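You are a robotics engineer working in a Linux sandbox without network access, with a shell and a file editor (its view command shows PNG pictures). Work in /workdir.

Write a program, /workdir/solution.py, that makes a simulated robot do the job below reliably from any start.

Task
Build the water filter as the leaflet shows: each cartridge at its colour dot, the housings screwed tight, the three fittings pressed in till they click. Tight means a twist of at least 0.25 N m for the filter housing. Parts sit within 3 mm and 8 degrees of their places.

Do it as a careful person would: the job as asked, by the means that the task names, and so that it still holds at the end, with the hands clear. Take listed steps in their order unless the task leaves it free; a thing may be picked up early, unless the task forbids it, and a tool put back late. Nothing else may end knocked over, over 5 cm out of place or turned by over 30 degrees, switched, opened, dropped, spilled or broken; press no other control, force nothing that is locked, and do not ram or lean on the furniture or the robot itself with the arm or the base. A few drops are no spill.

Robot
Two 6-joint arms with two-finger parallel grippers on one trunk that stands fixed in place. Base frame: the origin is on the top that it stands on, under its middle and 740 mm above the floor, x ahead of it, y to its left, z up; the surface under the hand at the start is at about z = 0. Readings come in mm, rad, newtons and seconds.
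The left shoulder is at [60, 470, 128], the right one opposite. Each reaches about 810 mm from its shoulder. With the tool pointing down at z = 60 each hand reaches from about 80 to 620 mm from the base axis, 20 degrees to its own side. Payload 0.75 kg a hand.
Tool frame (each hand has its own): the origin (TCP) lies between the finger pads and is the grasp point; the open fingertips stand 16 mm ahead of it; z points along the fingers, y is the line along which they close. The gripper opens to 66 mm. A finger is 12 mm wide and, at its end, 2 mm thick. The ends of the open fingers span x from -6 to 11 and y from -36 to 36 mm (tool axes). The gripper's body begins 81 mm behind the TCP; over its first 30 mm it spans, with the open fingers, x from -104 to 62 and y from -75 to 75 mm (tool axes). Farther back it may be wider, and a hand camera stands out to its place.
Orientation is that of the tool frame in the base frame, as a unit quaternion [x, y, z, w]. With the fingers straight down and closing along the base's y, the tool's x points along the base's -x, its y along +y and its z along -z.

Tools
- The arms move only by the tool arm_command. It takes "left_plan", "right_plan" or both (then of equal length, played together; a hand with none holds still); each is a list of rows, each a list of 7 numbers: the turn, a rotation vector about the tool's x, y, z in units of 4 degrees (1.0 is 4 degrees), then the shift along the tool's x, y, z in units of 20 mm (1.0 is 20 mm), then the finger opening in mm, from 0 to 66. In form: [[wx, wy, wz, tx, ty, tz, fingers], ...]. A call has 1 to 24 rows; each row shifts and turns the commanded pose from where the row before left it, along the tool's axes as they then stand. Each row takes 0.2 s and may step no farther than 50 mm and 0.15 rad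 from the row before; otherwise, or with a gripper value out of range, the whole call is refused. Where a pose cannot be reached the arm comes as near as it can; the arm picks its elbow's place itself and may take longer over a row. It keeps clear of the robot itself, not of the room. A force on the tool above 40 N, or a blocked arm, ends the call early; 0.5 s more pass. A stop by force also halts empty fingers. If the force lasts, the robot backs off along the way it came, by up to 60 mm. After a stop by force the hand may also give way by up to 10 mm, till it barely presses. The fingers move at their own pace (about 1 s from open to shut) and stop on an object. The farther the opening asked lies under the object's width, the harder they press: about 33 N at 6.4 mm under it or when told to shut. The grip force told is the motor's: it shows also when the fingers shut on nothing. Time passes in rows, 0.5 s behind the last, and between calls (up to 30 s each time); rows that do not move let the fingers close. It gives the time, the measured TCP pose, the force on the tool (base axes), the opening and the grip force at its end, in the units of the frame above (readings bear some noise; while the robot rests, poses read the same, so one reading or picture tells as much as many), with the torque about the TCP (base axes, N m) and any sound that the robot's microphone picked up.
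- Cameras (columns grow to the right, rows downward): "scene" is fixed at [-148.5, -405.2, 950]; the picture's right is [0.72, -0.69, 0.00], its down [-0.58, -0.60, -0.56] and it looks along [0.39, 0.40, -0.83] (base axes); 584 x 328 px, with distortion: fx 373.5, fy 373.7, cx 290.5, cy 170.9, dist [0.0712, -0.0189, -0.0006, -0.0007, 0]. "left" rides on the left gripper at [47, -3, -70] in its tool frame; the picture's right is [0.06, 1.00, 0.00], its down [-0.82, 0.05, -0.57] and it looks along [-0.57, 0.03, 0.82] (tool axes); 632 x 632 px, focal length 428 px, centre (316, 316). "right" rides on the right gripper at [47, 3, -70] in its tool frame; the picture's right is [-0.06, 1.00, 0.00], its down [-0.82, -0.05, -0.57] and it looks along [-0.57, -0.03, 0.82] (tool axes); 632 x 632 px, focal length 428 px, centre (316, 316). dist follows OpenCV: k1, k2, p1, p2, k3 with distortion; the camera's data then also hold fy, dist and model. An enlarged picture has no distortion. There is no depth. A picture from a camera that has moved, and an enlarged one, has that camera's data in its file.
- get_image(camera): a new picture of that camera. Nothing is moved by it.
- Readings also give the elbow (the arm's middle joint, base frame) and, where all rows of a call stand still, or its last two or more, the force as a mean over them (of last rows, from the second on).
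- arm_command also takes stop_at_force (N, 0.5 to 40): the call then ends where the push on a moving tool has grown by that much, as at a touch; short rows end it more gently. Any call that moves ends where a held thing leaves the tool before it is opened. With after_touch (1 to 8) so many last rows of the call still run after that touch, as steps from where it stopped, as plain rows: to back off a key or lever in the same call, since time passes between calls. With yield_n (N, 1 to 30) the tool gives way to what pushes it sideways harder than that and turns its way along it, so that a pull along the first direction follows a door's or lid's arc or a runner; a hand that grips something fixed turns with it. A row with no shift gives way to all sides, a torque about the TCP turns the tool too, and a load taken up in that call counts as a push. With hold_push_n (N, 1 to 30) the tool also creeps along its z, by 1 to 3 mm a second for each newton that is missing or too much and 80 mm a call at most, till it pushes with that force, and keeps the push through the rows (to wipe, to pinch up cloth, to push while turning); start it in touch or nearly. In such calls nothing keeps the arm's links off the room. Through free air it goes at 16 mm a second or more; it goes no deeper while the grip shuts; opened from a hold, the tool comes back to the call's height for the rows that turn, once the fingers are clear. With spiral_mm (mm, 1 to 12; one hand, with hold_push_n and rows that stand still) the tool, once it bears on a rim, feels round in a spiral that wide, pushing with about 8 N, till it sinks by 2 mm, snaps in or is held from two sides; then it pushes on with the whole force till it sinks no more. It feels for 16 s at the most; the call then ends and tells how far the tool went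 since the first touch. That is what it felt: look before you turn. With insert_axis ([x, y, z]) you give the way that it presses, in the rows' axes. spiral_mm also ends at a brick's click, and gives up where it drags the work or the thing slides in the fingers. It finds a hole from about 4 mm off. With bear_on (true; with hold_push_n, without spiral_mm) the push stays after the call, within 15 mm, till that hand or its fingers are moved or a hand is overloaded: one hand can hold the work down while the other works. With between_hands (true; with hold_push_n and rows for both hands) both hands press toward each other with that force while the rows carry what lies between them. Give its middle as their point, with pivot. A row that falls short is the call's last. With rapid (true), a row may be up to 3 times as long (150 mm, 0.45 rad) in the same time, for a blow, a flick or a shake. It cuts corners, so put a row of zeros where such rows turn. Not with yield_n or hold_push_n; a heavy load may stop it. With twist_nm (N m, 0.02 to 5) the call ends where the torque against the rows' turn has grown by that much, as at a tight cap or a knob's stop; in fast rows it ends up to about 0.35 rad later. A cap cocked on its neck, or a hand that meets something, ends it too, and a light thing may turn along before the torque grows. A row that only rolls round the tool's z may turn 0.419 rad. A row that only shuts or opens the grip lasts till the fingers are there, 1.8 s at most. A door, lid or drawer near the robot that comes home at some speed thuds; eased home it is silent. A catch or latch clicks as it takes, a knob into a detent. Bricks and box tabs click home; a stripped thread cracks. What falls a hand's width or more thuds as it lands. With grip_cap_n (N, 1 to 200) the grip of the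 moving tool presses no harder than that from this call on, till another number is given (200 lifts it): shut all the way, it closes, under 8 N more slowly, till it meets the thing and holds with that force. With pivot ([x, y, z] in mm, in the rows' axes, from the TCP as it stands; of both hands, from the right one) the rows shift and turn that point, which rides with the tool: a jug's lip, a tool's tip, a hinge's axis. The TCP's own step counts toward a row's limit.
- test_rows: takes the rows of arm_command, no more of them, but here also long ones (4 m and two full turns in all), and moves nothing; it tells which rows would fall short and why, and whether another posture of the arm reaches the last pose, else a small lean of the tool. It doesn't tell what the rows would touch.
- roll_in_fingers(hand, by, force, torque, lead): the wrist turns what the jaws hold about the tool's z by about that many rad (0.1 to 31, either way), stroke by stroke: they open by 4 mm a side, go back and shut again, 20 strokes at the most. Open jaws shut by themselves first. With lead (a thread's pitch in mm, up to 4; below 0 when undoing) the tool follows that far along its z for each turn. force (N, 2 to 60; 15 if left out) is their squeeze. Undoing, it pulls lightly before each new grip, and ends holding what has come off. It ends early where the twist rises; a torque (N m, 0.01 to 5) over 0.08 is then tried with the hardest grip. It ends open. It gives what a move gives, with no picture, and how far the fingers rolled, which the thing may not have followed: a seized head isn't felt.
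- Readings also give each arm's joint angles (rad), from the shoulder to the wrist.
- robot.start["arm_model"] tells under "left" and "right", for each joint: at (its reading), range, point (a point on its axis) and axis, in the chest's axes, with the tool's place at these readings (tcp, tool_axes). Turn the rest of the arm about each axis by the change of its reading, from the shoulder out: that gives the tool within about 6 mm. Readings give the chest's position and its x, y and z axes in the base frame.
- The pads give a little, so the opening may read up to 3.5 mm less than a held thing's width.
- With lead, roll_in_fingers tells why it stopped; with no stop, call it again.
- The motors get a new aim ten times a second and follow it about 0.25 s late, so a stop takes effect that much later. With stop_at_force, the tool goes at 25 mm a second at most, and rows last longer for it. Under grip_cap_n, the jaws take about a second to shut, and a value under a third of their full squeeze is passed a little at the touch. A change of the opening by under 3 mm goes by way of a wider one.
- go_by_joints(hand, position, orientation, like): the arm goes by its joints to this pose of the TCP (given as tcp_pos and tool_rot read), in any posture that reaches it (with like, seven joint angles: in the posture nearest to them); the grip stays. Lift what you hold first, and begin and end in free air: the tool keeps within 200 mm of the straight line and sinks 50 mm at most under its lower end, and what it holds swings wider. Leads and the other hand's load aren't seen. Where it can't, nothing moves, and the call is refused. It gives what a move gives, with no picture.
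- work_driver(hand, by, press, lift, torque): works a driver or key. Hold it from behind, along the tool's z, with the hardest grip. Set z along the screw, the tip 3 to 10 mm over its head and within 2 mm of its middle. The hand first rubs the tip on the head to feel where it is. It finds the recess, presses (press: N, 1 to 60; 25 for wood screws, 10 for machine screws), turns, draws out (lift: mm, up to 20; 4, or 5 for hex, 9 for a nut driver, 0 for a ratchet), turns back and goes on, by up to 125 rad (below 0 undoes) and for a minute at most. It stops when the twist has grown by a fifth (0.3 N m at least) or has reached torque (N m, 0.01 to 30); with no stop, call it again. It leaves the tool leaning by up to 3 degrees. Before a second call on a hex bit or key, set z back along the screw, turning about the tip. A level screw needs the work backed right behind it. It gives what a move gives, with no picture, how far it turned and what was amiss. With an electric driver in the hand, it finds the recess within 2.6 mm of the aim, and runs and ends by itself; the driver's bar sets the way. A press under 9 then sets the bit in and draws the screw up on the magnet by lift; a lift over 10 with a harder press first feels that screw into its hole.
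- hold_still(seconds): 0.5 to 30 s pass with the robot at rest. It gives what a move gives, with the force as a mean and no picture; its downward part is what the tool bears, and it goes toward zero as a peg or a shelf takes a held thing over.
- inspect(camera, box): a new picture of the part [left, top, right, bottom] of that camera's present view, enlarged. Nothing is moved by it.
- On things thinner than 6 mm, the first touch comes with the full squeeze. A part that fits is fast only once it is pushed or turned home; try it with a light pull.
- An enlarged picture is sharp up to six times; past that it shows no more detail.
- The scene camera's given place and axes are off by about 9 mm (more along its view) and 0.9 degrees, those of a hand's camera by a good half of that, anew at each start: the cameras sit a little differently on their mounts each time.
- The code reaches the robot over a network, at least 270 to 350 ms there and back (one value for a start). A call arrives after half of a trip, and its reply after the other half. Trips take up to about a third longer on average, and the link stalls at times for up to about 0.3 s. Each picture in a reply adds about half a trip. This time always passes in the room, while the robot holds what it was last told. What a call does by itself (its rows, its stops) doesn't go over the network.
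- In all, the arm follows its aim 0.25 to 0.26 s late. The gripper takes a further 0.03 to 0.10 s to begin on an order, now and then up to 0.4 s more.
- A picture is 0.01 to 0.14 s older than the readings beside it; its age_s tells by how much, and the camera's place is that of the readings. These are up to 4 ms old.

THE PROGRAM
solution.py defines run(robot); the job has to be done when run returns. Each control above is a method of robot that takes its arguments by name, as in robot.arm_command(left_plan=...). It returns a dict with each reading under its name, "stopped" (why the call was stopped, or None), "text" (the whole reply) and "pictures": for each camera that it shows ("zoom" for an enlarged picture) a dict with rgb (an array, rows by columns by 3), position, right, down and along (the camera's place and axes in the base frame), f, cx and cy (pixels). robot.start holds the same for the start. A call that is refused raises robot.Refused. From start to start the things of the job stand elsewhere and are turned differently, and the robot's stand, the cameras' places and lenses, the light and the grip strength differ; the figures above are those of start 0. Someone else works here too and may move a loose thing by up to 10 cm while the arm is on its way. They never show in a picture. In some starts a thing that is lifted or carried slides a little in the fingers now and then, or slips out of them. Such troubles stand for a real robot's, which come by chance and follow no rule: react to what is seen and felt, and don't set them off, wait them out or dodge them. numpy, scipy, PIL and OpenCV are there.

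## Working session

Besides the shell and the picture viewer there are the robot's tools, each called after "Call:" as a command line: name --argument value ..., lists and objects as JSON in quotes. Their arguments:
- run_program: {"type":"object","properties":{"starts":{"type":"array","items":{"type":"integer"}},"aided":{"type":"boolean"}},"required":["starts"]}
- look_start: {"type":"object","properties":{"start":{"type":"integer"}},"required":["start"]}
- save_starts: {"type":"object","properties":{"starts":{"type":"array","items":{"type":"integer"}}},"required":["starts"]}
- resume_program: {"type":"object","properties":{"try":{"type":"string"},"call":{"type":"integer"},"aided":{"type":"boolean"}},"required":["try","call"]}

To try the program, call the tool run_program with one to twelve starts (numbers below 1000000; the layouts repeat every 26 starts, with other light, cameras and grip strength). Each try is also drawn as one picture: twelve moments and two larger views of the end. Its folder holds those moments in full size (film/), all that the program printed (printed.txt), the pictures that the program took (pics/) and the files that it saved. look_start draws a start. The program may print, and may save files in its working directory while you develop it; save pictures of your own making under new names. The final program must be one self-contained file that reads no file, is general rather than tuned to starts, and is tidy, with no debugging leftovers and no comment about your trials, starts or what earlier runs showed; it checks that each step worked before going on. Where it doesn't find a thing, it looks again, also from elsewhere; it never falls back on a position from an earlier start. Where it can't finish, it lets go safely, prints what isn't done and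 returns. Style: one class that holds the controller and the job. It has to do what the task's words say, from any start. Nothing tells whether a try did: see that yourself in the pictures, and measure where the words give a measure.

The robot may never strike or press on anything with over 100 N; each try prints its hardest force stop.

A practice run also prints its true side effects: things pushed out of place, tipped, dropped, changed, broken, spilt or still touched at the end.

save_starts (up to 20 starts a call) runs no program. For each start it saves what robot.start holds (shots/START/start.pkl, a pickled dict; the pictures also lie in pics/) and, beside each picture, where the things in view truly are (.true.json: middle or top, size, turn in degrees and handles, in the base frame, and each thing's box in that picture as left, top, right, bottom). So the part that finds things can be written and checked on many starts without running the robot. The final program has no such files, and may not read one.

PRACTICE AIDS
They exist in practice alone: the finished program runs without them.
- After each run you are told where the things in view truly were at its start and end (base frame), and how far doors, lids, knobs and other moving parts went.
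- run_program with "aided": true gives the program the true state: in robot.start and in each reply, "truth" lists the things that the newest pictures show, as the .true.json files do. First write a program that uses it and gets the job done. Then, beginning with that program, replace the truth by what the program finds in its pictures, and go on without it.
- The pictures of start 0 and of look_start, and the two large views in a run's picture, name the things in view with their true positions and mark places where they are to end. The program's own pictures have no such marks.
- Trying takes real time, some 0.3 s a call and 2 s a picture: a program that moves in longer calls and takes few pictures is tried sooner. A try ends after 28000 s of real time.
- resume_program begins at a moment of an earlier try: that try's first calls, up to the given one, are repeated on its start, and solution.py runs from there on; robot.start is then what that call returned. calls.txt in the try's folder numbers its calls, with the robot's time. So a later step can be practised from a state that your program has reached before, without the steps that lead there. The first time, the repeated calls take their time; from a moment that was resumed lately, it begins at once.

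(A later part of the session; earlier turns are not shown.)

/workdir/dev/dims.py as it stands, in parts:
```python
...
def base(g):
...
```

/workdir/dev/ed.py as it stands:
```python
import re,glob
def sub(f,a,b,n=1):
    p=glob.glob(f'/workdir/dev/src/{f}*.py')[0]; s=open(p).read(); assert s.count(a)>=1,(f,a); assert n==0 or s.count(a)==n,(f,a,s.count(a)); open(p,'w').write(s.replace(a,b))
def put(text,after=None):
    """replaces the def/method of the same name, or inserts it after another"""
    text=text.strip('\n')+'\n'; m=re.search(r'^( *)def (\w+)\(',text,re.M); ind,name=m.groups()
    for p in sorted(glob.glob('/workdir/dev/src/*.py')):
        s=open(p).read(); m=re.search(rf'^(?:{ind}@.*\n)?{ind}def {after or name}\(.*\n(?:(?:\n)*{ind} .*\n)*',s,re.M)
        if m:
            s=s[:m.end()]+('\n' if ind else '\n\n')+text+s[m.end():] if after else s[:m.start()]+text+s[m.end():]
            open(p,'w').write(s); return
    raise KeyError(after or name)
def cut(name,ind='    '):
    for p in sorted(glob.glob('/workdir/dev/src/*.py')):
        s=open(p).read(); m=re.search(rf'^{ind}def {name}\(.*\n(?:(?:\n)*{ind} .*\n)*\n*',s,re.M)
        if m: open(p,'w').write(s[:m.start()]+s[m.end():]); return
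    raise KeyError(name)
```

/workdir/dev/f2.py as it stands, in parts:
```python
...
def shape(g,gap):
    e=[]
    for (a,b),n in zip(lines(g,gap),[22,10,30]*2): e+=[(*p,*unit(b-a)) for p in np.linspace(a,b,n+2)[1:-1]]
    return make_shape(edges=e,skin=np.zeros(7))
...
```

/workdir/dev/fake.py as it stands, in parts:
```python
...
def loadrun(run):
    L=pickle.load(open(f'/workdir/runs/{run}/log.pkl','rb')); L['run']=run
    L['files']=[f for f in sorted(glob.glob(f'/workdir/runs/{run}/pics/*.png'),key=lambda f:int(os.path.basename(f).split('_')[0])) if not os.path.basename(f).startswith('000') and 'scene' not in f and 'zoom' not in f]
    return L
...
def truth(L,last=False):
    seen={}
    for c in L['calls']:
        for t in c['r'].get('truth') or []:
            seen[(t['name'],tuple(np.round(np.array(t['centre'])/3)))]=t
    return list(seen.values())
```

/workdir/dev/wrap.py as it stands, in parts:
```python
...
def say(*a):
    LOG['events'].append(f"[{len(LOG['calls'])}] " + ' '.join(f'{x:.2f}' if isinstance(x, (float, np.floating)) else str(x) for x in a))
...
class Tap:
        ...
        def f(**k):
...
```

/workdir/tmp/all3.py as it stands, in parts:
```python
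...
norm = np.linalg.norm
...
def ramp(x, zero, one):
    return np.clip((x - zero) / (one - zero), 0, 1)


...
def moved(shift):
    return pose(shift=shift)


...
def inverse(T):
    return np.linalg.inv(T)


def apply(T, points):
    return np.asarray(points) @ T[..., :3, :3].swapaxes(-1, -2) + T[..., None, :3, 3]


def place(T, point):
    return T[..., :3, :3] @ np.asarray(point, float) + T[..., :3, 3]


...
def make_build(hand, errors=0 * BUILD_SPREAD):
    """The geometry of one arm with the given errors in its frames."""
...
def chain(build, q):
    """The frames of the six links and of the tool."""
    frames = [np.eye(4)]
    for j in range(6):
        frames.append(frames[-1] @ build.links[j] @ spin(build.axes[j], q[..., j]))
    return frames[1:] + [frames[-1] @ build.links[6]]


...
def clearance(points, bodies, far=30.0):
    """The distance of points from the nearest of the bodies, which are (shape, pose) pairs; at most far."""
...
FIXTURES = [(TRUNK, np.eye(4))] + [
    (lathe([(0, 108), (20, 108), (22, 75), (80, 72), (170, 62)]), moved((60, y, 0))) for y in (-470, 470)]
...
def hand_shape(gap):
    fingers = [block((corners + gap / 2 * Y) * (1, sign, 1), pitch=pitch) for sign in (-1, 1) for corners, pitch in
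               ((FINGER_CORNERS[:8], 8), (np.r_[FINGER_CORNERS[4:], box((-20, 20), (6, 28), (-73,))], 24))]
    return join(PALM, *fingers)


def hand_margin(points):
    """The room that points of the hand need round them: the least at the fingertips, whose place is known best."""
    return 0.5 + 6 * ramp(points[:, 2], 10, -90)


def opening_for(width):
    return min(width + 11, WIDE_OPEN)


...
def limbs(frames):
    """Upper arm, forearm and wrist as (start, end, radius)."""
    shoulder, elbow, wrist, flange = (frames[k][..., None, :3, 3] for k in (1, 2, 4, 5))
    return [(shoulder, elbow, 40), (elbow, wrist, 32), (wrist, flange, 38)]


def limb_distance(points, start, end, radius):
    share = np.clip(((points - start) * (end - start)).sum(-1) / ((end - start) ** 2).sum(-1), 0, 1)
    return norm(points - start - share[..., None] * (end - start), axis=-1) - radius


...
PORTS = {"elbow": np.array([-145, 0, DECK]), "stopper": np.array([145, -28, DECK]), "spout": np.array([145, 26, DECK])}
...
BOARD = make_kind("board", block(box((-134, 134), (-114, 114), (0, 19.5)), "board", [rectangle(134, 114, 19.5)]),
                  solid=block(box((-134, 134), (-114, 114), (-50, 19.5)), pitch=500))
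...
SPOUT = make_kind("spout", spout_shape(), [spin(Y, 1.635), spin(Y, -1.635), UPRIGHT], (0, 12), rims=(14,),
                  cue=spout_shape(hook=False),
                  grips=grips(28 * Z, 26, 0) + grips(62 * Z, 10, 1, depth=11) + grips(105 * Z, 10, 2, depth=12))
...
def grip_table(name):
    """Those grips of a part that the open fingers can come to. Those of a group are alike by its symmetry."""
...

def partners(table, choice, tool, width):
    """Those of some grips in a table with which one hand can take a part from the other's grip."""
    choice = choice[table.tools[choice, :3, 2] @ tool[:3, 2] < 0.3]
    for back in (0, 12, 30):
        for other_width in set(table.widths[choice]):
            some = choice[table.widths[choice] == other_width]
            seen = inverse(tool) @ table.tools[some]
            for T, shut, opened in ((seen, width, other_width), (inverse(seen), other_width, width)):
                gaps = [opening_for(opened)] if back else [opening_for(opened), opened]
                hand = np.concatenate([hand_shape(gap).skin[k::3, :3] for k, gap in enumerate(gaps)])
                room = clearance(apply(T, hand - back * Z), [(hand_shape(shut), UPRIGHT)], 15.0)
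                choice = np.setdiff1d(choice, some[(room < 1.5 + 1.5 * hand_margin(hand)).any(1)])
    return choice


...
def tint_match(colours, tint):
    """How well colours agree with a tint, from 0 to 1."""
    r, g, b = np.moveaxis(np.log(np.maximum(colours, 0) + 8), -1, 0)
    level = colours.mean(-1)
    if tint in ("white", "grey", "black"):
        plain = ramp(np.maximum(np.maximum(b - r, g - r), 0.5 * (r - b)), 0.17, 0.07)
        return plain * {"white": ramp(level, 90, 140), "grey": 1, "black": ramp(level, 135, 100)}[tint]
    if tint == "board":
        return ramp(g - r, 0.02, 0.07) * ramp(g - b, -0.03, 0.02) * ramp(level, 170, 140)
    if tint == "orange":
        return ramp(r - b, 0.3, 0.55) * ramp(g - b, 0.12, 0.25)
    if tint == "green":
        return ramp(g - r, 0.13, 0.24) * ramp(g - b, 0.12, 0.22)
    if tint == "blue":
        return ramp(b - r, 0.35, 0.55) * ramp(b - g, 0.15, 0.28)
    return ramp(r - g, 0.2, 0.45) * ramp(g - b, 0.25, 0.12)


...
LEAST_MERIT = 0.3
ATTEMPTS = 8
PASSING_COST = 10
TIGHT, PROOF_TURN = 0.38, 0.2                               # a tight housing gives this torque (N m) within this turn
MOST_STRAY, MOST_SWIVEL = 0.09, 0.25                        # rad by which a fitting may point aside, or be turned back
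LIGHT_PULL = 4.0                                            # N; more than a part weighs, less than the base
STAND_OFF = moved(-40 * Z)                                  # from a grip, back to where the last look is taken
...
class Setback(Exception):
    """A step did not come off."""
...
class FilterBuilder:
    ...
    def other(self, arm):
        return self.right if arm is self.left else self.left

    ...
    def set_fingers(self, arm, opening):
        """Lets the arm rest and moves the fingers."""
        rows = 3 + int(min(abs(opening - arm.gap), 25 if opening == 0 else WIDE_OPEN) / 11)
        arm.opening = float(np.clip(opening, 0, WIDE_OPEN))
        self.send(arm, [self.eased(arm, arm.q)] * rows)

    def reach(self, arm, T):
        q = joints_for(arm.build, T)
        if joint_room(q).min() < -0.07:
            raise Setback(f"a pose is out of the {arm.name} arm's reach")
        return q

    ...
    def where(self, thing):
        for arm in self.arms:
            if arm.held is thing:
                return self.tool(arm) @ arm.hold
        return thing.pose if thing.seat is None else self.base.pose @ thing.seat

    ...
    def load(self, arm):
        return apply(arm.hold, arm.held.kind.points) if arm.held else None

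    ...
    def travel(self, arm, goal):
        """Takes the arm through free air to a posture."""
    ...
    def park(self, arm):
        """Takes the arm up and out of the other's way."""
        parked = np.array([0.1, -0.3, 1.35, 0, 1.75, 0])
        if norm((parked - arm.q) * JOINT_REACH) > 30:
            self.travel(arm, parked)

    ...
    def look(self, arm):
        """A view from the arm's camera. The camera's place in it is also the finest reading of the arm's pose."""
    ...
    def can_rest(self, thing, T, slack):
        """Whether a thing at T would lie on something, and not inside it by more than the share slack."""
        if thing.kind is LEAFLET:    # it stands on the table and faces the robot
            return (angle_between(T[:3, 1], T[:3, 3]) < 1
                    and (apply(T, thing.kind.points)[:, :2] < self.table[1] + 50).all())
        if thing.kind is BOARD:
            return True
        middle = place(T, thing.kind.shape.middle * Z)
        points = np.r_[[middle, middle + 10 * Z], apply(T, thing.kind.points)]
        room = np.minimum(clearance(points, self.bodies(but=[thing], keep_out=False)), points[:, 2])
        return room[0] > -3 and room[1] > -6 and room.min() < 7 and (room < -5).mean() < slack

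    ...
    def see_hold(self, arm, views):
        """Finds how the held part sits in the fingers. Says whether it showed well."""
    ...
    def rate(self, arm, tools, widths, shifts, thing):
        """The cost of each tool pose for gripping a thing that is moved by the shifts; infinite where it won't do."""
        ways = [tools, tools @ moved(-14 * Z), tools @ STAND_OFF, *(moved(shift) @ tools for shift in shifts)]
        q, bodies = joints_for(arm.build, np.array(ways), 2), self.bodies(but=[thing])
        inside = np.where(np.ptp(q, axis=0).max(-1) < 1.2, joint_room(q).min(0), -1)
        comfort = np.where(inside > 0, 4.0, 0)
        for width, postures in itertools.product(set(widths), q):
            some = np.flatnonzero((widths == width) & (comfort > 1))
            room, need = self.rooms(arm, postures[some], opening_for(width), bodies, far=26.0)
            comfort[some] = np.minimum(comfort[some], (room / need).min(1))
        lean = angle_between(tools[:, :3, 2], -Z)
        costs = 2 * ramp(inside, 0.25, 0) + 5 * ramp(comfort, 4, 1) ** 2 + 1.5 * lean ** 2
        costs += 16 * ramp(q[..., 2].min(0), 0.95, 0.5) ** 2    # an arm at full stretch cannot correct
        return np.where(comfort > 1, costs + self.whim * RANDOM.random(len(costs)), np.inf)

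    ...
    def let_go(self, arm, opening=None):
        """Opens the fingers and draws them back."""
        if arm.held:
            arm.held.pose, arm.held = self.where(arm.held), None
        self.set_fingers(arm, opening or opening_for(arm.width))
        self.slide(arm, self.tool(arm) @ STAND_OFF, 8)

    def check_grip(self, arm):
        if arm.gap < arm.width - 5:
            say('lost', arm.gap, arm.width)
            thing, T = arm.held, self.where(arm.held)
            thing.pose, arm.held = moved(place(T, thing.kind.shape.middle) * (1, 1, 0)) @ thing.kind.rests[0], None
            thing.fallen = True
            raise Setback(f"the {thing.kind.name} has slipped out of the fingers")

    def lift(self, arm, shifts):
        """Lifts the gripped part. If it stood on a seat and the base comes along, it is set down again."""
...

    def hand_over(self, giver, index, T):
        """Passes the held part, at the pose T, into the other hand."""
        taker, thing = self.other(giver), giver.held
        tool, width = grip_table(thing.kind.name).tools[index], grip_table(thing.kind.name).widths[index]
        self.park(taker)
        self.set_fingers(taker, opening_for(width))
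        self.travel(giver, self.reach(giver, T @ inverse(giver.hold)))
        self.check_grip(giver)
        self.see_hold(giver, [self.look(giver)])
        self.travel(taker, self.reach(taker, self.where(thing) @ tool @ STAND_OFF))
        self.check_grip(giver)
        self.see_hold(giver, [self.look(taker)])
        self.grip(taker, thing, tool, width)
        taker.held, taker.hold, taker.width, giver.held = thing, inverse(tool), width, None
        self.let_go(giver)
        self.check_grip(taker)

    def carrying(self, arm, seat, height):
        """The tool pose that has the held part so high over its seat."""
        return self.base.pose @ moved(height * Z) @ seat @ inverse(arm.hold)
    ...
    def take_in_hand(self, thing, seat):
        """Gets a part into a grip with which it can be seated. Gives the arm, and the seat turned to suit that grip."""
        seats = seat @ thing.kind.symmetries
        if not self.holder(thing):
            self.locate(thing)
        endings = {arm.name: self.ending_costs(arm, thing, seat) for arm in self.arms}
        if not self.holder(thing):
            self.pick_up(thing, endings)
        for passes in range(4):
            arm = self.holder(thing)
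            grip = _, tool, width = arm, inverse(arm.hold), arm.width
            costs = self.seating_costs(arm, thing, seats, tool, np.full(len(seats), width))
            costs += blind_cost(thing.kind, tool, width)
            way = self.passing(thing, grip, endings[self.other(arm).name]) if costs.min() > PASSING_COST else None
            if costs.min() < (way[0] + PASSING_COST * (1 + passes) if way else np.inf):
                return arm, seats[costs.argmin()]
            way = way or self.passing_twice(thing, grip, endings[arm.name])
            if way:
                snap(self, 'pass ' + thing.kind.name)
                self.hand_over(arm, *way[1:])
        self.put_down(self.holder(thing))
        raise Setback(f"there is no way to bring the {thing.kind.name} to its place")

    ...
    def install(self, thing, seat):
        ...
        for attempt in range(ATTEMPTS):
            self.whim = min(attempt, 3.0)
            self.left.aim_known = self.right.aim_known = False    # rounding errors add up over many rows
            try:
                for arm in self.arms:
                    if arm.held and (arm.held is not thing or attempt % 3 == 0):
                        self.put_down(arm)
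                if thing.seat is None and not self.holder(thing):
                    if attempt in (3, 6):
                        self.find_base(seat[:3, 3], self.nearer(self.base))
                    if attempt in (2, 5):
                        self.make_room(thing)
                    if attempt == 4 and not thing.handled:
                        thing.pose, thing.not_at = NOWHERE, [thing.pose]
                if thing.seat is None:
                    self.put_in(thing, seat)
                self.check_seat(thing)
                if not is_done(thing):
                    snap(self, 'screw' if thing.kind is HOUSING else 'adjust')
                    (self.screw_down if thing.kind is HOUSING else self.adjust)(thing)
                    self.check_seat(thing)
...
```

```bash
cd /workdir/dev; cat > /tmp/q.py <<'E'
import pickle,numpy as np
import sys; sys.path.insert(0,'/workdir/dev')
from fake import *
L=loadrun('037_start101')
for i,c in enumerate(L['calls']):
    e=str(c.get('extra'))
    if 'reach' in e or 'short' in e:
        print(i,c.keys()); print(e[:900]); print({k:v for k,v in c['r'].items() if 'joint' in k})
import pickle
s=pickle.load(open(sorted(glob.glob('/workdir/shots/*/start.pkl'))[0],'rb'))
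print(s['arm_model']['right'])
E
python /tmp/q.py
```

```text
830 dict_keys(['name', 'args', 'dt', 'extra', 'r', 'aim', 'bias', 'pics'])
right hand out of reach, approached as far as the arm can: row 4 (row 4: the arm would meet the robot's body; short by 4.0 mm and 0.0 rad) | head pan, tilt: [-0.016, 1.03]
{'left_joint angles': [0.098, -0.295, 0.0, 1.34, 0.002, 1.747, -0.002], 'right_joint angles': [-0.534, -0.019, 0.0, 2.545, 0.525, 1.278, -2.733], "right joints allow a turn about the tool's z of": [2.618, -0.175]}
843 dict_keys(['name', 'args', 'dt', 'extra', 'r', 'aim', 'bias', 'pics'])
right hand out of reach, approached as far as the arm can: row 4 (row 4: the arm would meet the robot's body; short by 6.0 mm and 0.0 rad) | head pan, tilt: [-0.016, 1.03]
{'left_joint angles': [0.098, -0.293, 0.0, 1.34, 0.002, 1.747, -0.003], 'right_joint angles': [1.031, -0.044, 0.0, 2.576, -0.574, 1.267, 2.672], "right joints allow a turn about the tool's z of": [0.349, -0.524]}
{'at': [0.72326, 0.18204, 0.0, 1.34687, 0.00175, 1.6338, 0.71698], 'range': [[-3.05433, 3.05433], [-1.81514, 1.22173], [0.0, 0.0], [0.03491, 3.10669], [-3.05433, 3.05433], [-1.8326, 2.19911], [-3.05433, 3.05433]], 'point': [[60.0, -470.0, -48.0], [60.0, -470.0, 0.0], [60.0, -470.0, 0.0], [144.6, -395.3, 284.3], [294.4, -263.0, 292.7], [369.3, -196.9, 296.9], [367.5, -198.2, 192.1]], 'axis': [[0.0, 0.0, 1.0], [-0.6619, 0.7496, 0.0], [0.0, 0.0, 0.0], [-0.6619, 0.7496, 0.0], [0.749, 0.6613, 0.0419], [-0.6619, 0.7496, 0.0018], [-0.0169, -0.0126, -0.9998]], 'slides': [False, False, False, False, False, False, False], 'tcp': [366.0, -199.4, 97.2], 'tool_axes': [[-0.9999, -0.0055, 0.0162], [-0.0057, 0.9999, -0.0125], [-0.0161, -0.0126, -0.9998]]}
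```

```bash
cd /workdir/dev; cat > /tmp/q.py <<'E'
import pickle,numpy as np
import sys; sys.path.insert(0,'/workdir/dev')
from fake import *
np.set_printoptions(precision=2,suppress=True,linewidth=150)
L=loadrun('037_start101')
b=make_build('right')
for i in list(range(826,833))+list(range(840,862)):
    c=L['calls'][i]
    q=np.delete(c['r']['right_joint angles'],2)
    fr=chain(b,q); hand=hand_shape(round(c['r']['right_finger_gap'])).skin[:,:3]
    P=apply(fr[-1],hand); up,fo,wr=limbs(fr)
    d=limb_distance(P,*up); f=clearance(P,FIXTURES,100.)
    print(i,c['name'],q,fr[-1][:3,3],'upper',d.min().round(1),hand[d.argmin()],'fix',f.min().round(1),hand[f.argmin()],P[f.argmin()], c['r']['right_finger_gap'])
E
python /tmp/q.py; W=130 ./ev 037_101 'head pan' | grep -n -i -B6 -A6 "fell short" | head -70
```

```text
826 arm_command [-0.52  0.07  2.25  0.36  1.61 -0.15] [ 239.36 -492.09   87.96] upper 110.6 [ 62. -12. -68.] fix 76.5 [  8.3 -16.5  16. ] [ 217.54 -492.2    76.95] 28.6
827 arm_command [-0.59 -0.06  2.48  0.48  1.37 -2.72] [ 222.32 -469.32   60.06] upper 70.7 [-24.  75. -73.] fix 43.6 [ 8.3 16.5 16. ] [ 205.39 -468.98   42.45] 28.6
805-[826] fit#357 stopper m0.77 t0.76 q0.68 n114 [-0.9 1.2 -1.6] true-[-0.8 -1.2 3.7]
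806-[826] fit#358 stopper m0.77 t0.77 q0.69 n114 [-0.1 0.1 -0.1] true-[-0.7 -1.4 3.8]
807-[826] fit#359 stopper m0.77 t0.77 q0.69 n114 [-0.1 0.1 -0.1] true-[-0.7 -1.4 3.8]
808-[826] grips [0 95] [168, 144] [0 95] 2.18
809-[826] pick right 18 cost 1.25 2.18 lean 45.02 [0. 0. 45.]
810-[829] fit#360 stopper m0.66 t0.70 q0.65 n60 [-0.1 1.1 -0.4] true-[-0.7 -2.4 4.1]
811:[831] SETBACK the right arm fell short
812-[831] SNAP setback
813-[837] fit#361 stopper m0.77 t0.79 q0.71 n114 [0.1 -1.2 0.5] true-[-0.8 -1.2 3.6]
814-[837] fit#362 stopper m0.76 t0.79 q0.71 n114 [-0.1 0. 0.1] true-[-0.7 -1.2 3.4]
815-[837] fit#363 stopper m0.76 t0.79 q0.71 n114 [-0.1 0. 0.1] true-[-0.7 -1.2 3.4]
816-[837] grips [0 95] [168, 144] [0 95] 2.59
817-[837] pick right 18 cost 1.59 2.59 lean 44.78 [0. 0. 45.]
818-[841] fit#364 stopper m0.56 t0.75 q0.69 n60 [0.3 -1.2 -0.5] true-[-1.1 0.1 4.]
819:[844] SETBACK the right arm fell short
820-[844] SNAP setback
821-[852] fit#365 stopper m0.74 t0.81 q0.74 n114 [-0.2 1.6 0.9] true-[-0.9 -1.5 3.1]
822-[852] fit#366 stopper m0.73 t0.80 q0.73 n114 [-0. 0.1 0.] true-[-0.9 -1.5 3.1]
823-[852] fit#367 stopper m0.73 t0.80 q0.73 n114 [-0. 0.1 0.] true-[-0.9 -1.5 3.1]
824-[852] grips [0 97] [168, 144] [0 97] 5.51
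825-[852] pick right 18 cost 4.15 5.51 lean 44.94 [0. 0. 45.]Traceback (most recent call last):
  File "/tmp/q.py", line 9, in <module>
    q=np.delete(c['r']['right_joint angles'],2)
                ~~~~~~^^^^^^^^^^^^^^^^^^^^^^
KeyError: 'right_joint angles'
```

```bash
cd /workdir/dev; cat > /tmp/q.py <<'E'
import pickle,numpy as np
import sys; sys.path.insert(0,'/workdir/dev')
from fake import *
np.set_printoptions(precision=2,suppress=True,linewidth=150)
L=loadrun('037_start101')
b=make_build('right')
for i in list(range(826,833))+list(range(840,845))+list(range(853,862)):
    c=L['calls'][i]
    if 'right_joint angles' not in c['r']: continue
    q=np.delete(c['r']['right_joint angles'],2)
    fr=chain(b,q); hand=hand_shape(round(c['r']['right_finger_gap'])).skin[:,:3]
    P=apply(fr[-1],hand); up,fo,wr=limbs(fr)
    d=limb_distance(P,*up); f=clearance(P,FIXTURES,100.)
    print(i,q,fr[-1][:3,3].round(),'upper',d.min().round(1),hand[d.argmin()],'fix',f.min().round(1),hand[f.argmin()],P[f.argmin()].round(), c['r']['right_finger_gap'])
print([ (t['name'],t['centre']) for t in truth(L) if 'stop' in t['name']][:2])
E
python /tmp/q.py; grep -l "meet the robot" /workdir/runs/*/calls.txt | head; ls /workdir/runs | wc -l
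```

```text
826 [-0.52  0.07  2.25  0.36  1.61 -0.15] [ 239. -492.   88.] upper 110.6 [ 62. -12. -68.] fix 76.5 [  8.3 -16.5  16. ] [ 218. -492.   77.] 28.6
827 [-0.59 -0.06  2.48  0.48  1.37 -2.72] [ 222. -469.   60.] upper 70.7 [-24.  75. -73.] fix 43.6 [ 8.3 16.5 16. ] [ 205. -469.   42.] 28.6
829 [-0.55 -0.03  2.53  0.51  1.3  -2.73] [ 218. -456.   46.] upper 63.7 [-24.  75. -73.] fix 33.9 [10.87 22.17  4.  ] [ 198. -467.   36.] 28.6
830 [-0.53 -0.02  2.54  0.53  1.28 -2.73] [ 217. -451.   41.] upper 62.1 [-24.  75. -73.] fix 31.1 [12.15 25.   -2.  ] [ 196. -468.   34.] 28.6
831 [-0.57 -0.04  2.5   0.49  1.36 -2.72] [ 220. -464.   56.] upper 68.0 [-24.  75. -73.] fix 39.8 [ 8.3 16.5 16. ] [ 203. -463.   39.] 28.6
832 [-0.57 -0.04  2.5   0.49  1.36 -2.72] [ 220. -464.   56.] upper 68.0 [-24.  75. -73.] fix 39.8 [ 8.3 16.5 16. ] [ 203. -463.   39.] 28.6
841 [ 1.03 -0.04  2.57 -0.57  1.28  2.66] [ 211. -418.   46.] upper 56.3 [-24. -75. -73.] fix 27.5 [-24. -75. -73.] [ 130. -405.  116.] 28.6
842 [ 1.04 -0.05  2.57 -0.56  1.29  2.66] [ 210. -417.   48.] upper 55.7 [-24. -75. -73.] fix 27.2 [-24. -75. -73.] [ 129. -405.  117.] 28.6
843 [ 1.03 -0.04  2.58 -0.57  1.27  2.67] [ 211. -419.   44.] upper 55.2 [-24. -75. -73.] fix 25.7 [-24. -75. -73.] [ 130. -407.  113.] 28.6
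844 [ 1.07 -0.07  2.53 -0.54  1.35  2.65] [ 208. -409.   59.] upper 58.7 [-24. -75. -73.] fix 32.7 [-24. -75. -73.] [ 126. -396.  128.] 28.6
853 [ 0.52  0.17  2.19 -0.2   1.55  2.92] [ 241. -412.   61.] upper 90.2 [-112.  -22.  -92.] fix 70.4 [ -1.6 -16.5  16. ] [ 220. -409.   51.] 28.6
855 [ 0.5   0.17  2.25 -0.21  1.49  2.93] [ 230. -423.   47.] upper 82.4 [-112.  -22.  -92.] fix 52.5 [ -1.6 -16.5  16. ] [ 210. -420.   37.] 28.6
856 [ 0.49  0.18  2.32 -0.22  1.41  2.94] [ 218. -433.   31.] upper 73.7 [-112.  -22.  -92.] fix 35.1 [ -1.6 -16.5  16. ] [ 198. -431.   21.] 28.6
857 [ 0.49  0.18  2.32 -0.22  1.41  2.94] [ 218. -433.   31.] upper 73.7 [-112.  -22.  -92.] fix 38.3 [ -1.6 -10.5  16. ] [ 202. -435.   21.] 16.6
858 [ 0.5   0.06  2.29 -0.21  1.57  2.91] [ 217. -433.   75.] upper 73.2 [-112.  -22.  -92.] fix 57.3 [  8.3 -10.5  16. ] [ 205. -430.   58.] 16.6
859 [0.54 0.24 1.7  0.28 1.49 0.29] [ 338. -241.  112.] upper 214.7 [ 62. -12. -98.] fix 100.0 [-24. -75. -99.] [ 408. -319.  183.] 16.6
860 [ 0.83  0.73  1.09  0.73  0.9  -1.24] [407.  63.  96.] upper 286.5 [  20.   22. -135.] fix 100.0 [-24. -75. -99.] [485.  21. 186.] 16.6
[('drain stopper', [214.0, -437.0, 16.0]), ('drain stopper', [214.0, -436.0, 16.0])]
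122
```

```bash
cd /workdir/dev; cat > /tmp/e.py <<'E'
import sys; sys.path.insert(0,'/workdir/dev')
from ed import *
sub('g_','''** 2    # an arm at full stretch cannot correct
''','''** 2    # an arm at full stretch cannot correct,
        costs += 4 * ramp(q[..., 2].max(0), 2.35, 2.6)          # and a folded one is stopped short of its own foot
''')
sub('c_','''def partners(table, choice, tool, width):
    """Those of some grips in a table with which one hand can take a part from the other's grip."""''',
'''def partners(table, choice, tool, width, berth=1.5):
    """Those of some grips in a table with which one hand can take a part from the other's grip."""''')
sub('c_','(room < 1.5 + 1.5 * hand_margin(hand))','(room < berth * (1 + hand_margin(hand)))')
sub('c_','''    choice = choice[table.tools[choice, :3, 2] @ tool[:3, 2] < 0.3]
''','''    choice = choice[table.tools[choice, :3, 2] @ tool[:3, 2] < 0.45 / berth]
''')
put('''
    def hand_over(self, giver, index, T):
        """Passes the held part, at the pose T, into the other hand, unless it has shifted too far in the fingers."""
        taker, thing, table = self.other(giver), giver.held, grip_table(giver.held.kind.name)
        tool, width = table.tools[index], table.widths[index]
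        self.park(taker)
        self.set_fingers(taker, opening_for(width))
        for arm, grip in ((giver, inverse(giver.hold)), (taker, tool @ STAND_OFF)):
            self.travel(arm, self.reach(arm, T @ grip))
            self.check_grip(giver)
            self.see_hold(giver, [self.look(arm)])
            T = self.where(thing)
            if not len(partners(table, np.array([index]), inverse(giver.hold), giver.width, berth=0.4)):
                return
        self.grip(taker, thing, tool, width)
        taker.held, taker.hold, taker.width, giver.held = thing, inverse(tool), width, None
        self.let_go(giver)
        self.check_grip(taker)
''')
sub('f_','''        if thing.kind is BOARD:
            return True
''','''        if thing.kind is BOARD:
            return True
        if thing.kind is SPOUT and T[2, 2] > 0.8 and norm(T[:2, 3] - place(self.base.pose, PORTS["spout"])[:2]) > 20:
            return False    # it stands only in its port
''')
sub('e_','ATTEMPTS = 8','ATTEMPTS = 12')
sub('e_','MOST_STRAY, MOST_SWIVEL = 0.09, 0.25 ','MOST_STRAY, MOST_SWIVEL = 0.1, 0.25  ')
sub('i_','if attempt in (3, 6):','if attempt in (3, 6, 9):')
sub('i_','if attempt in (2, 5):','if attempt in (2, 5, 8):')
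sub('i_','if attempt == 4 and not thing.handled:','if attempt in (4, 7, 10) and not thing.handled:')
sub('d_','ramp(b - r, 0.35, 0.55) * ramp(b - g, 0.15, 0.28)','ramp(b - r, 0.25, 0.45) * ramp(b - g, 0.12, 0.22)')
E
python /tmp/e.py; W=130 ./ev 037_92 'head pan' | grep -n -i -B12 -A32 "lost" | head -90
```

```text
(no output)
```

```bash
cd /workdir/dev; W=130 ./ev 037_92 'head pan' | grep -n -i -B14 -A22 "SETBACK" | cut -c1-170 | head -150
```

```text
634-[650] proof 0.08 [-2.7 2.1 9.8] [-0.04 0.03 0.42] 0.42
635-[651] proof 0.09 [-2.8 1.1 9.1] [0.02 -0.05 0.54] 0.54
636-[658] fit#282 base m0.51 t0.74 q0.73 n231 [0.4 -0.6 -0.5] true-[-6.3 -2.7 0.5]
637-[658] base [0.38 -0.44 -0.78]
638-[658] fit#283 housing m0.57 t0.73 q0.71 n507 [-0.2 0.2 0.5] true-[-5.4 -2.8 -0.]
639-[658] fit#284 housing m0.58 t0.73 q0.71 n507 [-0.2 0.2 0.5] true-[-5.4 -2.8 -0.]
640-[658] examined housing [0.09 0.03 0. -0.05 0.41 0.46] 0.73 0.57
641-[658] SNAP before elbow
642-[665] fit#285 elbow m0.58 t0.64 q0.59 n162 [0.9 0.2 -1.6] true-[-9.9 -3.8 1.1]
643-[665] fit#286 elbow m0.60 t0.68 q0.67 n164 [0.1 0.1 -0.7] true-[-10. -3.9 1.8]
644-[665] fit#287 elbow m0.60 t0.68 q0.67 n164 [0.1 0.1 -0.7] true-[-10. -3.9 1.8]
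645-[665] grips [0 26] [5, 36] [0 26] 62.00
646-[665] pick right 14 cost 2.10 16.74 lean 15.08 [0. 0. 45.]
647-[669] fit#288 elbow m0.00 t0.01 q0.00 n65 [0. -0. 0.] true-[19.1 -96.8 1.1]
648:[669] SETBACK the elbow is not where it was
649:[669] SNAP setback
650-[674] fit#289 elbow m-0.00 t-0.01 q0.00 n157 [-0.1 0. 0.] true-[19.1 -96.8 1.1]
651-[674] fit#290 elbow m-0.00 t-0.00 q0.00 n157 [-0. 0. 0.] true-[19.2 -96.9 1.1]
652-[674] fit#291 elbow m-0.00 t-0.00 q0.00 n157 [-0. 0. 0.] true-[19.2 -96.9 1.1]
653-[674] discover elbow [(0.05, array([510., -528., 21.])), (0.02, array([493., -528., 21.])), (0.02, array([505., -517., 21.]))]
654-[680] discover elbow [(0.37, array([519., -551., 8.])), (0.08, array([526., -556., 8.])), (0.06, array([505., -568., 21.]))]
655-[684] fit#292 elbow m0.56 t0.63 q0.58 n164 [0.9 0. -0.9] true-[-10.3 -4.1 1.4]
656-[684] fit#293 elbow m0.59 t0.67 q0.67 n165 [0.1 0. -0.7] true-[-10.4 -4.1 2.1]
657-[684] fit#294 elbow m0.59 t0.67 q0.67 n165 [0.1 0. -0.7] true-[-10.4 -4.1 2.1]
658-[684] grips [0 27] [5, 36] [0 27] 62.84
659-[684] pick right 14 cost 2.84 17.81 lean 15.13 [0. 0. 45.]
660-[688] fit#295 elbow m0.64 t0.67 q0.68 n73 [-0.3 0.4 -0.7] true-[-10. -4.5 2.1]
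661-[690] at grip [-0. 0.01 -0.05 -0.41 0.15 -0.04]
662-[691] gap 12.40 of 14
663-[692] SNAP pass elbow
664-[696] fit#296 elbow m0.77 t0.83 q0.83 n57 [-0.6 0.6 0.3] true-[-6.1 -3.3 -0.7]
665-[696] fit#297 elbow m0.77 t0.84 q0.86 n57 [-0.5 0.7 0.3] true-[-6.1 -3.4 -0.7]
666-[696] hold [0.53 3.2 0.33 -0.14 0.22 1.36]
667-[699] fit#298 elbow m0.51 t0.71 q0.72 n69 [-0.7 1.1 -1.3] true-[-6.1 -4.2 0.9]
668-[699] fit#299 elbow m0.51 t0.70 q0.71 n69 [-0.7 1.1 -1.3] true-[-6.1 -4.2 0.9]
669-[699] hold [0.26 1.15 0.28 -0.02 -1.36 1.58]
670-[704] at grip [-0.03 0.07 -0.1 1.15 -0.05 0.77]
671-[705] gap 17.00 of 18
--
748-[755] offset [0.07 1.31 0.27] tilt [-0.57 0.14 0.54]
749-[763] fit#331 base m0.49 t0.77 q0.70 n239 [-0.1 -0.2 0.] true-[-6. -2.3 -0.]
750-[763] base [-0.08 0.55 -0.02]
751-[763] fit#332 stopper m0.71 t0.73 q0.65 n109 [-0.2 -0. 0.] true-[-5.2 -3.8 0.]
752-[763] fit#333 stopper m0.71 t0.72 q0.65 n109 [-0.2 0. -0.] true-[-5.2 -3.8 0.1]
753-[763] examined stopper [-0.13 0.05 0. 0.15 0.03 0.] 0.73 0.71
754-[763] SNAP before spout
755-[769] fit#334 spout m0.17 t0.16 q0.12 n358 [4.7 -9.1 6.8] true-[293.6 -1071.2 -96.2]
756-[769] fit#335 spout m0.23 t0.21 q0.17 n333 [0.6 -3.2 8.4] true-[293. -1068. -104.6]
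757-[769] fit#336 spout m0.19 t0.19 q0.17 n329 [-0. -4.2 5.3] true-[293.6 -1067. -101.5]
758-[769] discover spout [(0.18, array([-58., 581., 70.])), (0.14, array([-52., 514., 88.])), (0.14, array([-57., 483., 28.]))]
759-[769] fit#337 spout m0.35 t0.32 q0.24 n312 [-6.3 -0.5 -10.1] true-[328.8 -1132.8 -50.7]
760-[769] fit#338 spout m0.35 t0.32 q0.25 n313 [-1.5 -0.1 -3.4] true-[330.3 -1132.6 -47.4]
761-[769] fit#339 spout m0.35 t0.32 q0.25 n313 [-1.5 -0.1 -3.4] true-[330.3 -1132.6 -47.4]
762:[769] SETBACK there is no place to look at the spout from
763:[769] SNAP setback
764:[769] SETBACK there is no place to look at the spout from
765:[769] SNAP setback
766-[776] fit#340 spout m0.17 t0.15 q0.14 n203 [-2.3 0.3 -3.1] true-[331.1 -1133.1 -47.6]
767-[776] fit#341 spout m0.19 t0.18 q0.17 n176 [3.2 -0.8 -1.6] true-[327.9 -1132.3 -46.]
768-[776] fit#342 spout m0.17 t0.15 q0.15 n204 [-0.3 0. -0.6] true-[331.3 -1133.1 -47.]
769-[776] discover spout [(0.41, array([-34., 585., 84.])), (0.28, array([-37., 583., 87.])), (0.16, array([-47., 531., 83.]))]
770-[776] fit#343 spout m0.41 t0.40 q0.33 n158 [0.1 -0.2 0.7] true-[298. -1136.8 -75.8]
771-[776] fit#344 spout m0.40 t0.40 q0.32 n158 [0.1 -0.1 0.4] true-[297.9 -1136.8 -76.3]
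772-[776] fit#345 spout m0.40 t0.40 q0.32 n158 [0.1 -0.1 0.4] true-[297.9 -1136.8 -76.3]
773-[776] grips [0 0] [70, 0] [0 0] inf
774:[776] SETBACK there is no way to grip the spout
775:[776] SNAP setback
776-[783] fit#346 base m0.34 t0.74 q0.75 n158 [0.2 -0.7 -0.3] true-[-6.1 -1.6 0.3]
777-[783] base [0.11 -0.46 -0.12]
778:[783] SETBACK there is no place to look at the spout from
779:[783] SNAP setback
780-[818] discover spout [(0.47, array([273., -548., 8.])), (0.38, array([367., 93., 75.])), (0.35, array([440., 101., 94.]))]
781-[823] fit#347 spout m0.59 t0.63 q0.57 n456 [-0. -1.3 -1.2] true-[-9.4 -3. 1.9]
782-[823] fit#348 spout m0.59 t0.63 q0.57 n456 [0. -0. -0.] true-[-9.4 -3. 1.9]
783-[823] fit#349 spout m0.59 t0.63 q0.57 n456 [0. -0. -0.] true-[-9.4 -3. 1.9]
784-[823] grips [0 33] [70, 0] [0 33] 60.75
785-[823] pick right 26 cost 0.75 17.41 lean 5.03 [0. 0. 45.]
786-[826] fit#350 spout m0.63 t0.75 q0.78 n108 [0.3 0.4 0.] true-[-9.7 -3.4 1.9]
787-[829] at grip [-0.11 0.03 -0.48 -0.81 0.37 0.1]
788-[830] gap 24.80 of 26
789-[831] SNAP pass spout
790-[835] fit#351 spout m0.74 t0.78 q0.80 n80 [-0.2 -0. 0.2] true-[-7.8 -1.2 1.4]
791-[835] fit#352 spout m0.74 t0.78 q0.80 n80 [-0.2 -0.1 0.3] true-[-7.8 -1.2 1.4]
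792-[835] hold [0.02 -0.42 -0.19 0.37 0.02 -0.62]
793-[838] fit#353 spout m0.66 t0.78 q0.79 n165 [0.2 1.6 1.4] true-[-7.8 -2.1 -0.3]
794-[838] fit#354 spout m0.65 t0.78 q0.79 n164 [0.3 1.8 1.5] true-[-7.8 -2.3 -0.4]
795-[838] hold [0.06 -0.64 0.29 1.84 0.72 -0.59]
796-[840] at grip [0.02 -0.06 0.06 -0.53 -0.29 -0.18]
797-[841] gap 8.70 of 10
798-[845] SNAP hover spout
799-[846] fit#355 spout m0.54 t0.65 q0.64 n134 [-0.2 0.5 -0.7] true-[-5.9 -3.8 0.8]
800-[846] fit#356 spout m0.54 t0.64 q0.63 n135 [-0.1 0.5 -0.7] true-[-5.9 -3.8 0.8]
801-[846] fit#357 spout m0.54 t0.65 q0.63 n135 [-0.1 0.5 -0.7] true-[-5.9 -3.8 0.8]
```

```bash
cd /workdir/dev; cat > /tmp/e.py <<'E'
import sys; sys.path.insert(0,'/workdir/dev')
from ed import *
sub('h_','berth=0.4','berth=0.3')
sub('i_','for passes in range(4):','for passes in range(6):')
put('''
    def check_grip(self, arm):
        if arm.gap < arm.width - 5:
            say('lost', arm.gap, arm.width)
            thing, T = arm.held, self.where(arm.held)
            below = moved(place(T, thing.kind.shape.middle) * (1, 1, 0)) @ thing.kind.rests[0]
            thing.pose, thing.fallen, arm.held = T if self.can_rest(thing, T, 0.18) else below, True, None
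            raise Setback(f"the {thing.kind.name} has slipped out of the fingers")
''')
E
python /tmp/e.py; python build.py final; python lint.py 1 | tail -5; cat u15.py; cat build.py; cat m6.py; cat wrap.py
```

```text
2031 lines
unused local shifts first_grip
unused local done open_steps
unused ['cartridge_shape', 'run']
unused methods {'__init__', 'build'}
long lines 0
# confirm on logged views: does it turn the mirrored spout round, and keep right ones?
from fake import *
import multiprocessing as mp
def one(d):
    run=os.path.basename(d); L=loadrun(run); out=[]; seen=set()
    for k,f in enumerate(L['fits']):
        if f['kind'] in('elbow','spout') and 'confirm' in f['by'] and (f['call'],f['kind']) not in seen:
            seen.add((f['call'],f['kind']))
            idx=[i for i,v in enumerate(L['views']) if v['call']<=f['call']][-2:]; views=[getview(L,i) for i in idx]
            job=getjob(L,[s for s in L['snaps'] if s[0]<=f['call']][-1][0]); thing=[t for t in job.things if t.kind.name==f['kind']][0]
            for a in job.arms: a.held=None
            thing.pose=f['guess']; thing.seat=None; job.views_of=lambda *a:views; job.nearer=lambda t:None
            ok=job.confirm(thing); tr=[t for t in L['calls'][f['call']-1]['r']['truth'] if f['kind'] in t['name']]
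            out.append((run[2:].replace('_start','_'),k,f['kind'],bool(ok),bool(points_right(job.past_others(views,thing),thing.kind,thing.pose)),round(norm(place(thing.pose,thing.kind.shape.middle)-tr[0]['centre'])) if tr else -1))
    return out
R=sum(mp.Pool(2).map(one,sorted(glob.glob('/workdir/runs/03[012]_*'))),[])
print(len(R),[r for r in R if not(r[3] and r[4] and r[5]<14) or '60' in r[0]])
#!/usr/bin/env python3
"""build.py final | build.py MAINFILE [run tag]: writes solution.py"""
import sys,glob,re,pickle,base64,zlib
src=''.join(open(f).read() for f in sorted(glob.glob('/workdir/dev/src/*.py')))
if sys.argv[1]=='final':
    src=''.join(l for l in src.splitlines(True) if not re.match(r'\s*(say|snap|keep)\(',l))
else:
    src+=open('/workdir/dev/wrap.py').read()
    if len(sys.argv)>2:
        S=[s for s in pickle.load(open(sys.argv[2] if '.pkl' in sys.argv[2] else f'/workdir/runs/{sys.argv[2]}/log.pkl','rb'))['snaps'] if s[1]==sys.argv[3] or str(s[0])==sys.argv[3]][0]
        src+=f"import base64, zlib\nSTATE = zlib.decompress(base64.b64decode({base64.b64encode(zlib.compress(S[2]))!r}))\n"; print('resume at call',S[0])
    else: src+="STATE = None\n"
    src+=open('/workdir/dev/'+sys.argv[1]).read()
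open('/workdir/solution.py','w').write(src); compile(src,'solution.py','exec'); print(len(src.splitlines()),'lines')
def verdict(job):
    """true end state, in the base's frame (aided runs)"""
    job.robot.get_image(camera='scene'); tr=job.robot.truth
    if not tr: return
    yaw=lambda t:t['yaw']
    b=[t for t in tr if t['name']=='water filter base'][0]; B=inverse(pose(np.radians(yaw(b))*Z,np.multiply(b['centre'],(1,1,0))))
    say('END',[(t['name'].split()[0][:3]+t['name'].split()[-1][:3],*place(B,t['centre']).round().astype(int).tolist(),int(yaw(t)-yaw(b))%360) for t in tr if 'yaw' in t and not any(w in t['name'] for w in('base','board','leaflet'))])
def main(job):
    if STATE: FilterBuilder.prepare=lambda s:0; restore(job,STATE); job.read(job.robot.start); [job.look(a) for a in job.arms]
    job.build(); verdict(job)


# ======================= development wrapper (not part of the final program)
import pickle, time, traceback, copy
np.set_printoptions(legacy='1.25', precision=2, suppress=True, linewidth=200)
LOG = dict(calls=[], views=[], events=[], snaps=[], fits=[])
JOB = []
def say(*a):
    LOG['events'].append(f"[{len(LOG['calls'])}] " + ' '.join(f'{x:.2f}' if isinstance(x, (float, np.floating)) else str(x) for x in a))
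def keep(views, kind, guess, fit):
    by = [f.name for f in traceback.extract_stack()[-5:-2]]
    if 'discover' in by: return
    LOG['fits'].append(dict(views=[getattr(v, 'index', -1) for v in views], kind=kind.name, guess=guess, pose=fit.pose, merit=fit.merit, by=by, call=len(LOG['calls'])))
    m = place(fit.pose, kind.shape.middle); tr = getattr(JOB[0].robot, 'truth', None) if JOB else None
    tr = [np.array(t['centre']) - m for t in tr or [] if t['name'].endswith(kind.name.split()[-1])]
    say(f"fit#{len(LOG['fits']) - 1}", kind.name, f'm{fit.merit:.2f} t{fit.match:.2f} q{fit.quality:.2f} n{fit.count}', (m - place(guess, kind.shape.middle)).round(1), 'true-' + str(min(tr, key=norm).round(1)) if tr else '')
class Tap:
    def __init__(s, robot): s._r = robot; s.start = robot.start; s.Refused = robot.Refused; s.truth = None
    def __getattr__(s, name):
        def f(**k):
            t = time.time(); r = getattr(s._r, name)(**k)
            if r.get('truth'): s.truth = r['truth']
            extra = ' | '.join(l for l in r['text'].split('\n') if not l.startswith(('left_', 'right_', 'chest', 'left joints', 'right joints', 'clock')))
            LOG['calls'].append(dict(name=name, args={a: (len(b) if 'plan' in a else b) for a, b in k.items()}, dt=time.time() - t, extra=extra,
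                r={a: b for a, b in r.items() if a not in ('pictures', 'text')}, aim={a.name: a.aim for a in JOB[0].arms}, bias={a.name: a.bias.copy() for a in JOB[0].arms},
                pics={c: {a: b for a, b in p.items() if a != 'rgb'} for c, p in r.get('pictures', {}).items()}))
            if name != 'get_image' and extra.strip(' |'): say('  robot:', extra[:400])
            return r
        return f
_look = FilterBuilder.look
def look(self, arm):
    v = _look(self, arm); v.index = len(LOG['views'])
    LOG['views'].append(dict(call=len(LOG['calls']), hand=arm.name, q=arm.q, tool=self.tool(arm), mount=arm.build.mount, gap=arm.gap, reading=arm.reading,
        by=[f.name for f in traceback.extract_stack()[-6:-1]]))
    return v
FilterBuilder.look = look
KINDS = {k.name: k for k in [v for v in globals().values() if isinstance(v, Record) and hasattr(v, 'rests')] + list(CARTRIDGES.values())}
class Pk(pickle.Pickler):
    def persistent_id(s, o): return 'NOWHERE' if o is NOWHERE else o.name if isinstance(o, Record) and hasattr(o, 'rests') else None
class Un(pickle.Unpickler):
    def persistent_load(s, n): return NOWHERE if n == 'NOWHERE' else KINDS[n]
def snap(job, tag):
    import io
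    d = {k: v for k, v in vars(job).items() if k not in ('robot', 'left', 'right', 'heard')}
    d['arms'] = [Record(**{k: v for k, v in vars(a).items() if k not in ('view', 'picture')}) for a in job.arms]
    b = io.BytesIO(); Pk(b).dump(d); LOG['snaps'].append((len(LOG['calls']), tag, b.getvalue())); say('SNAP', tag)
def restore(job, data):
    import io
    fresh = job.left; vars(job).update(Un(io.BytesIO(data)).load()); job.left, job.right = job.arms
    for t in job.things:
        vars(t).setdefault('handled', False); vars(t).setdefault('adjusted', False); t.not_at = []; vars(t).setdefault('vain_grips', [])
        if t.pose[2, 3] < -1000: t.pose = NOWHERE
    for a in job.arms:
        a.view = None
        for k, v in vars(fresh).items(): vars(a).setdefault(k, v)
def run(robot):
    t0, c0 = time.time(), time.process_time(); job = FilterBuilder(Tap(robot)); JOB.append(job)
    try: main(job)
    except Exception: say(traceback.format_exc()); print(traceback.format_exc().splitlines()[-1][-150:])
    finally:
        snap(job, 'end')
        print(f"calls {len(LOG['calls'])} pics {len(LOG['views'])} real {time.time() - t0:.0f} cpu {time.process_time() - c0:.0f}")
        pickle.dump(LOG, open('log.pkl', 'wb')); open('events.txt', 'w').write('\n'.join(LOG['events']) + '\n')
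```

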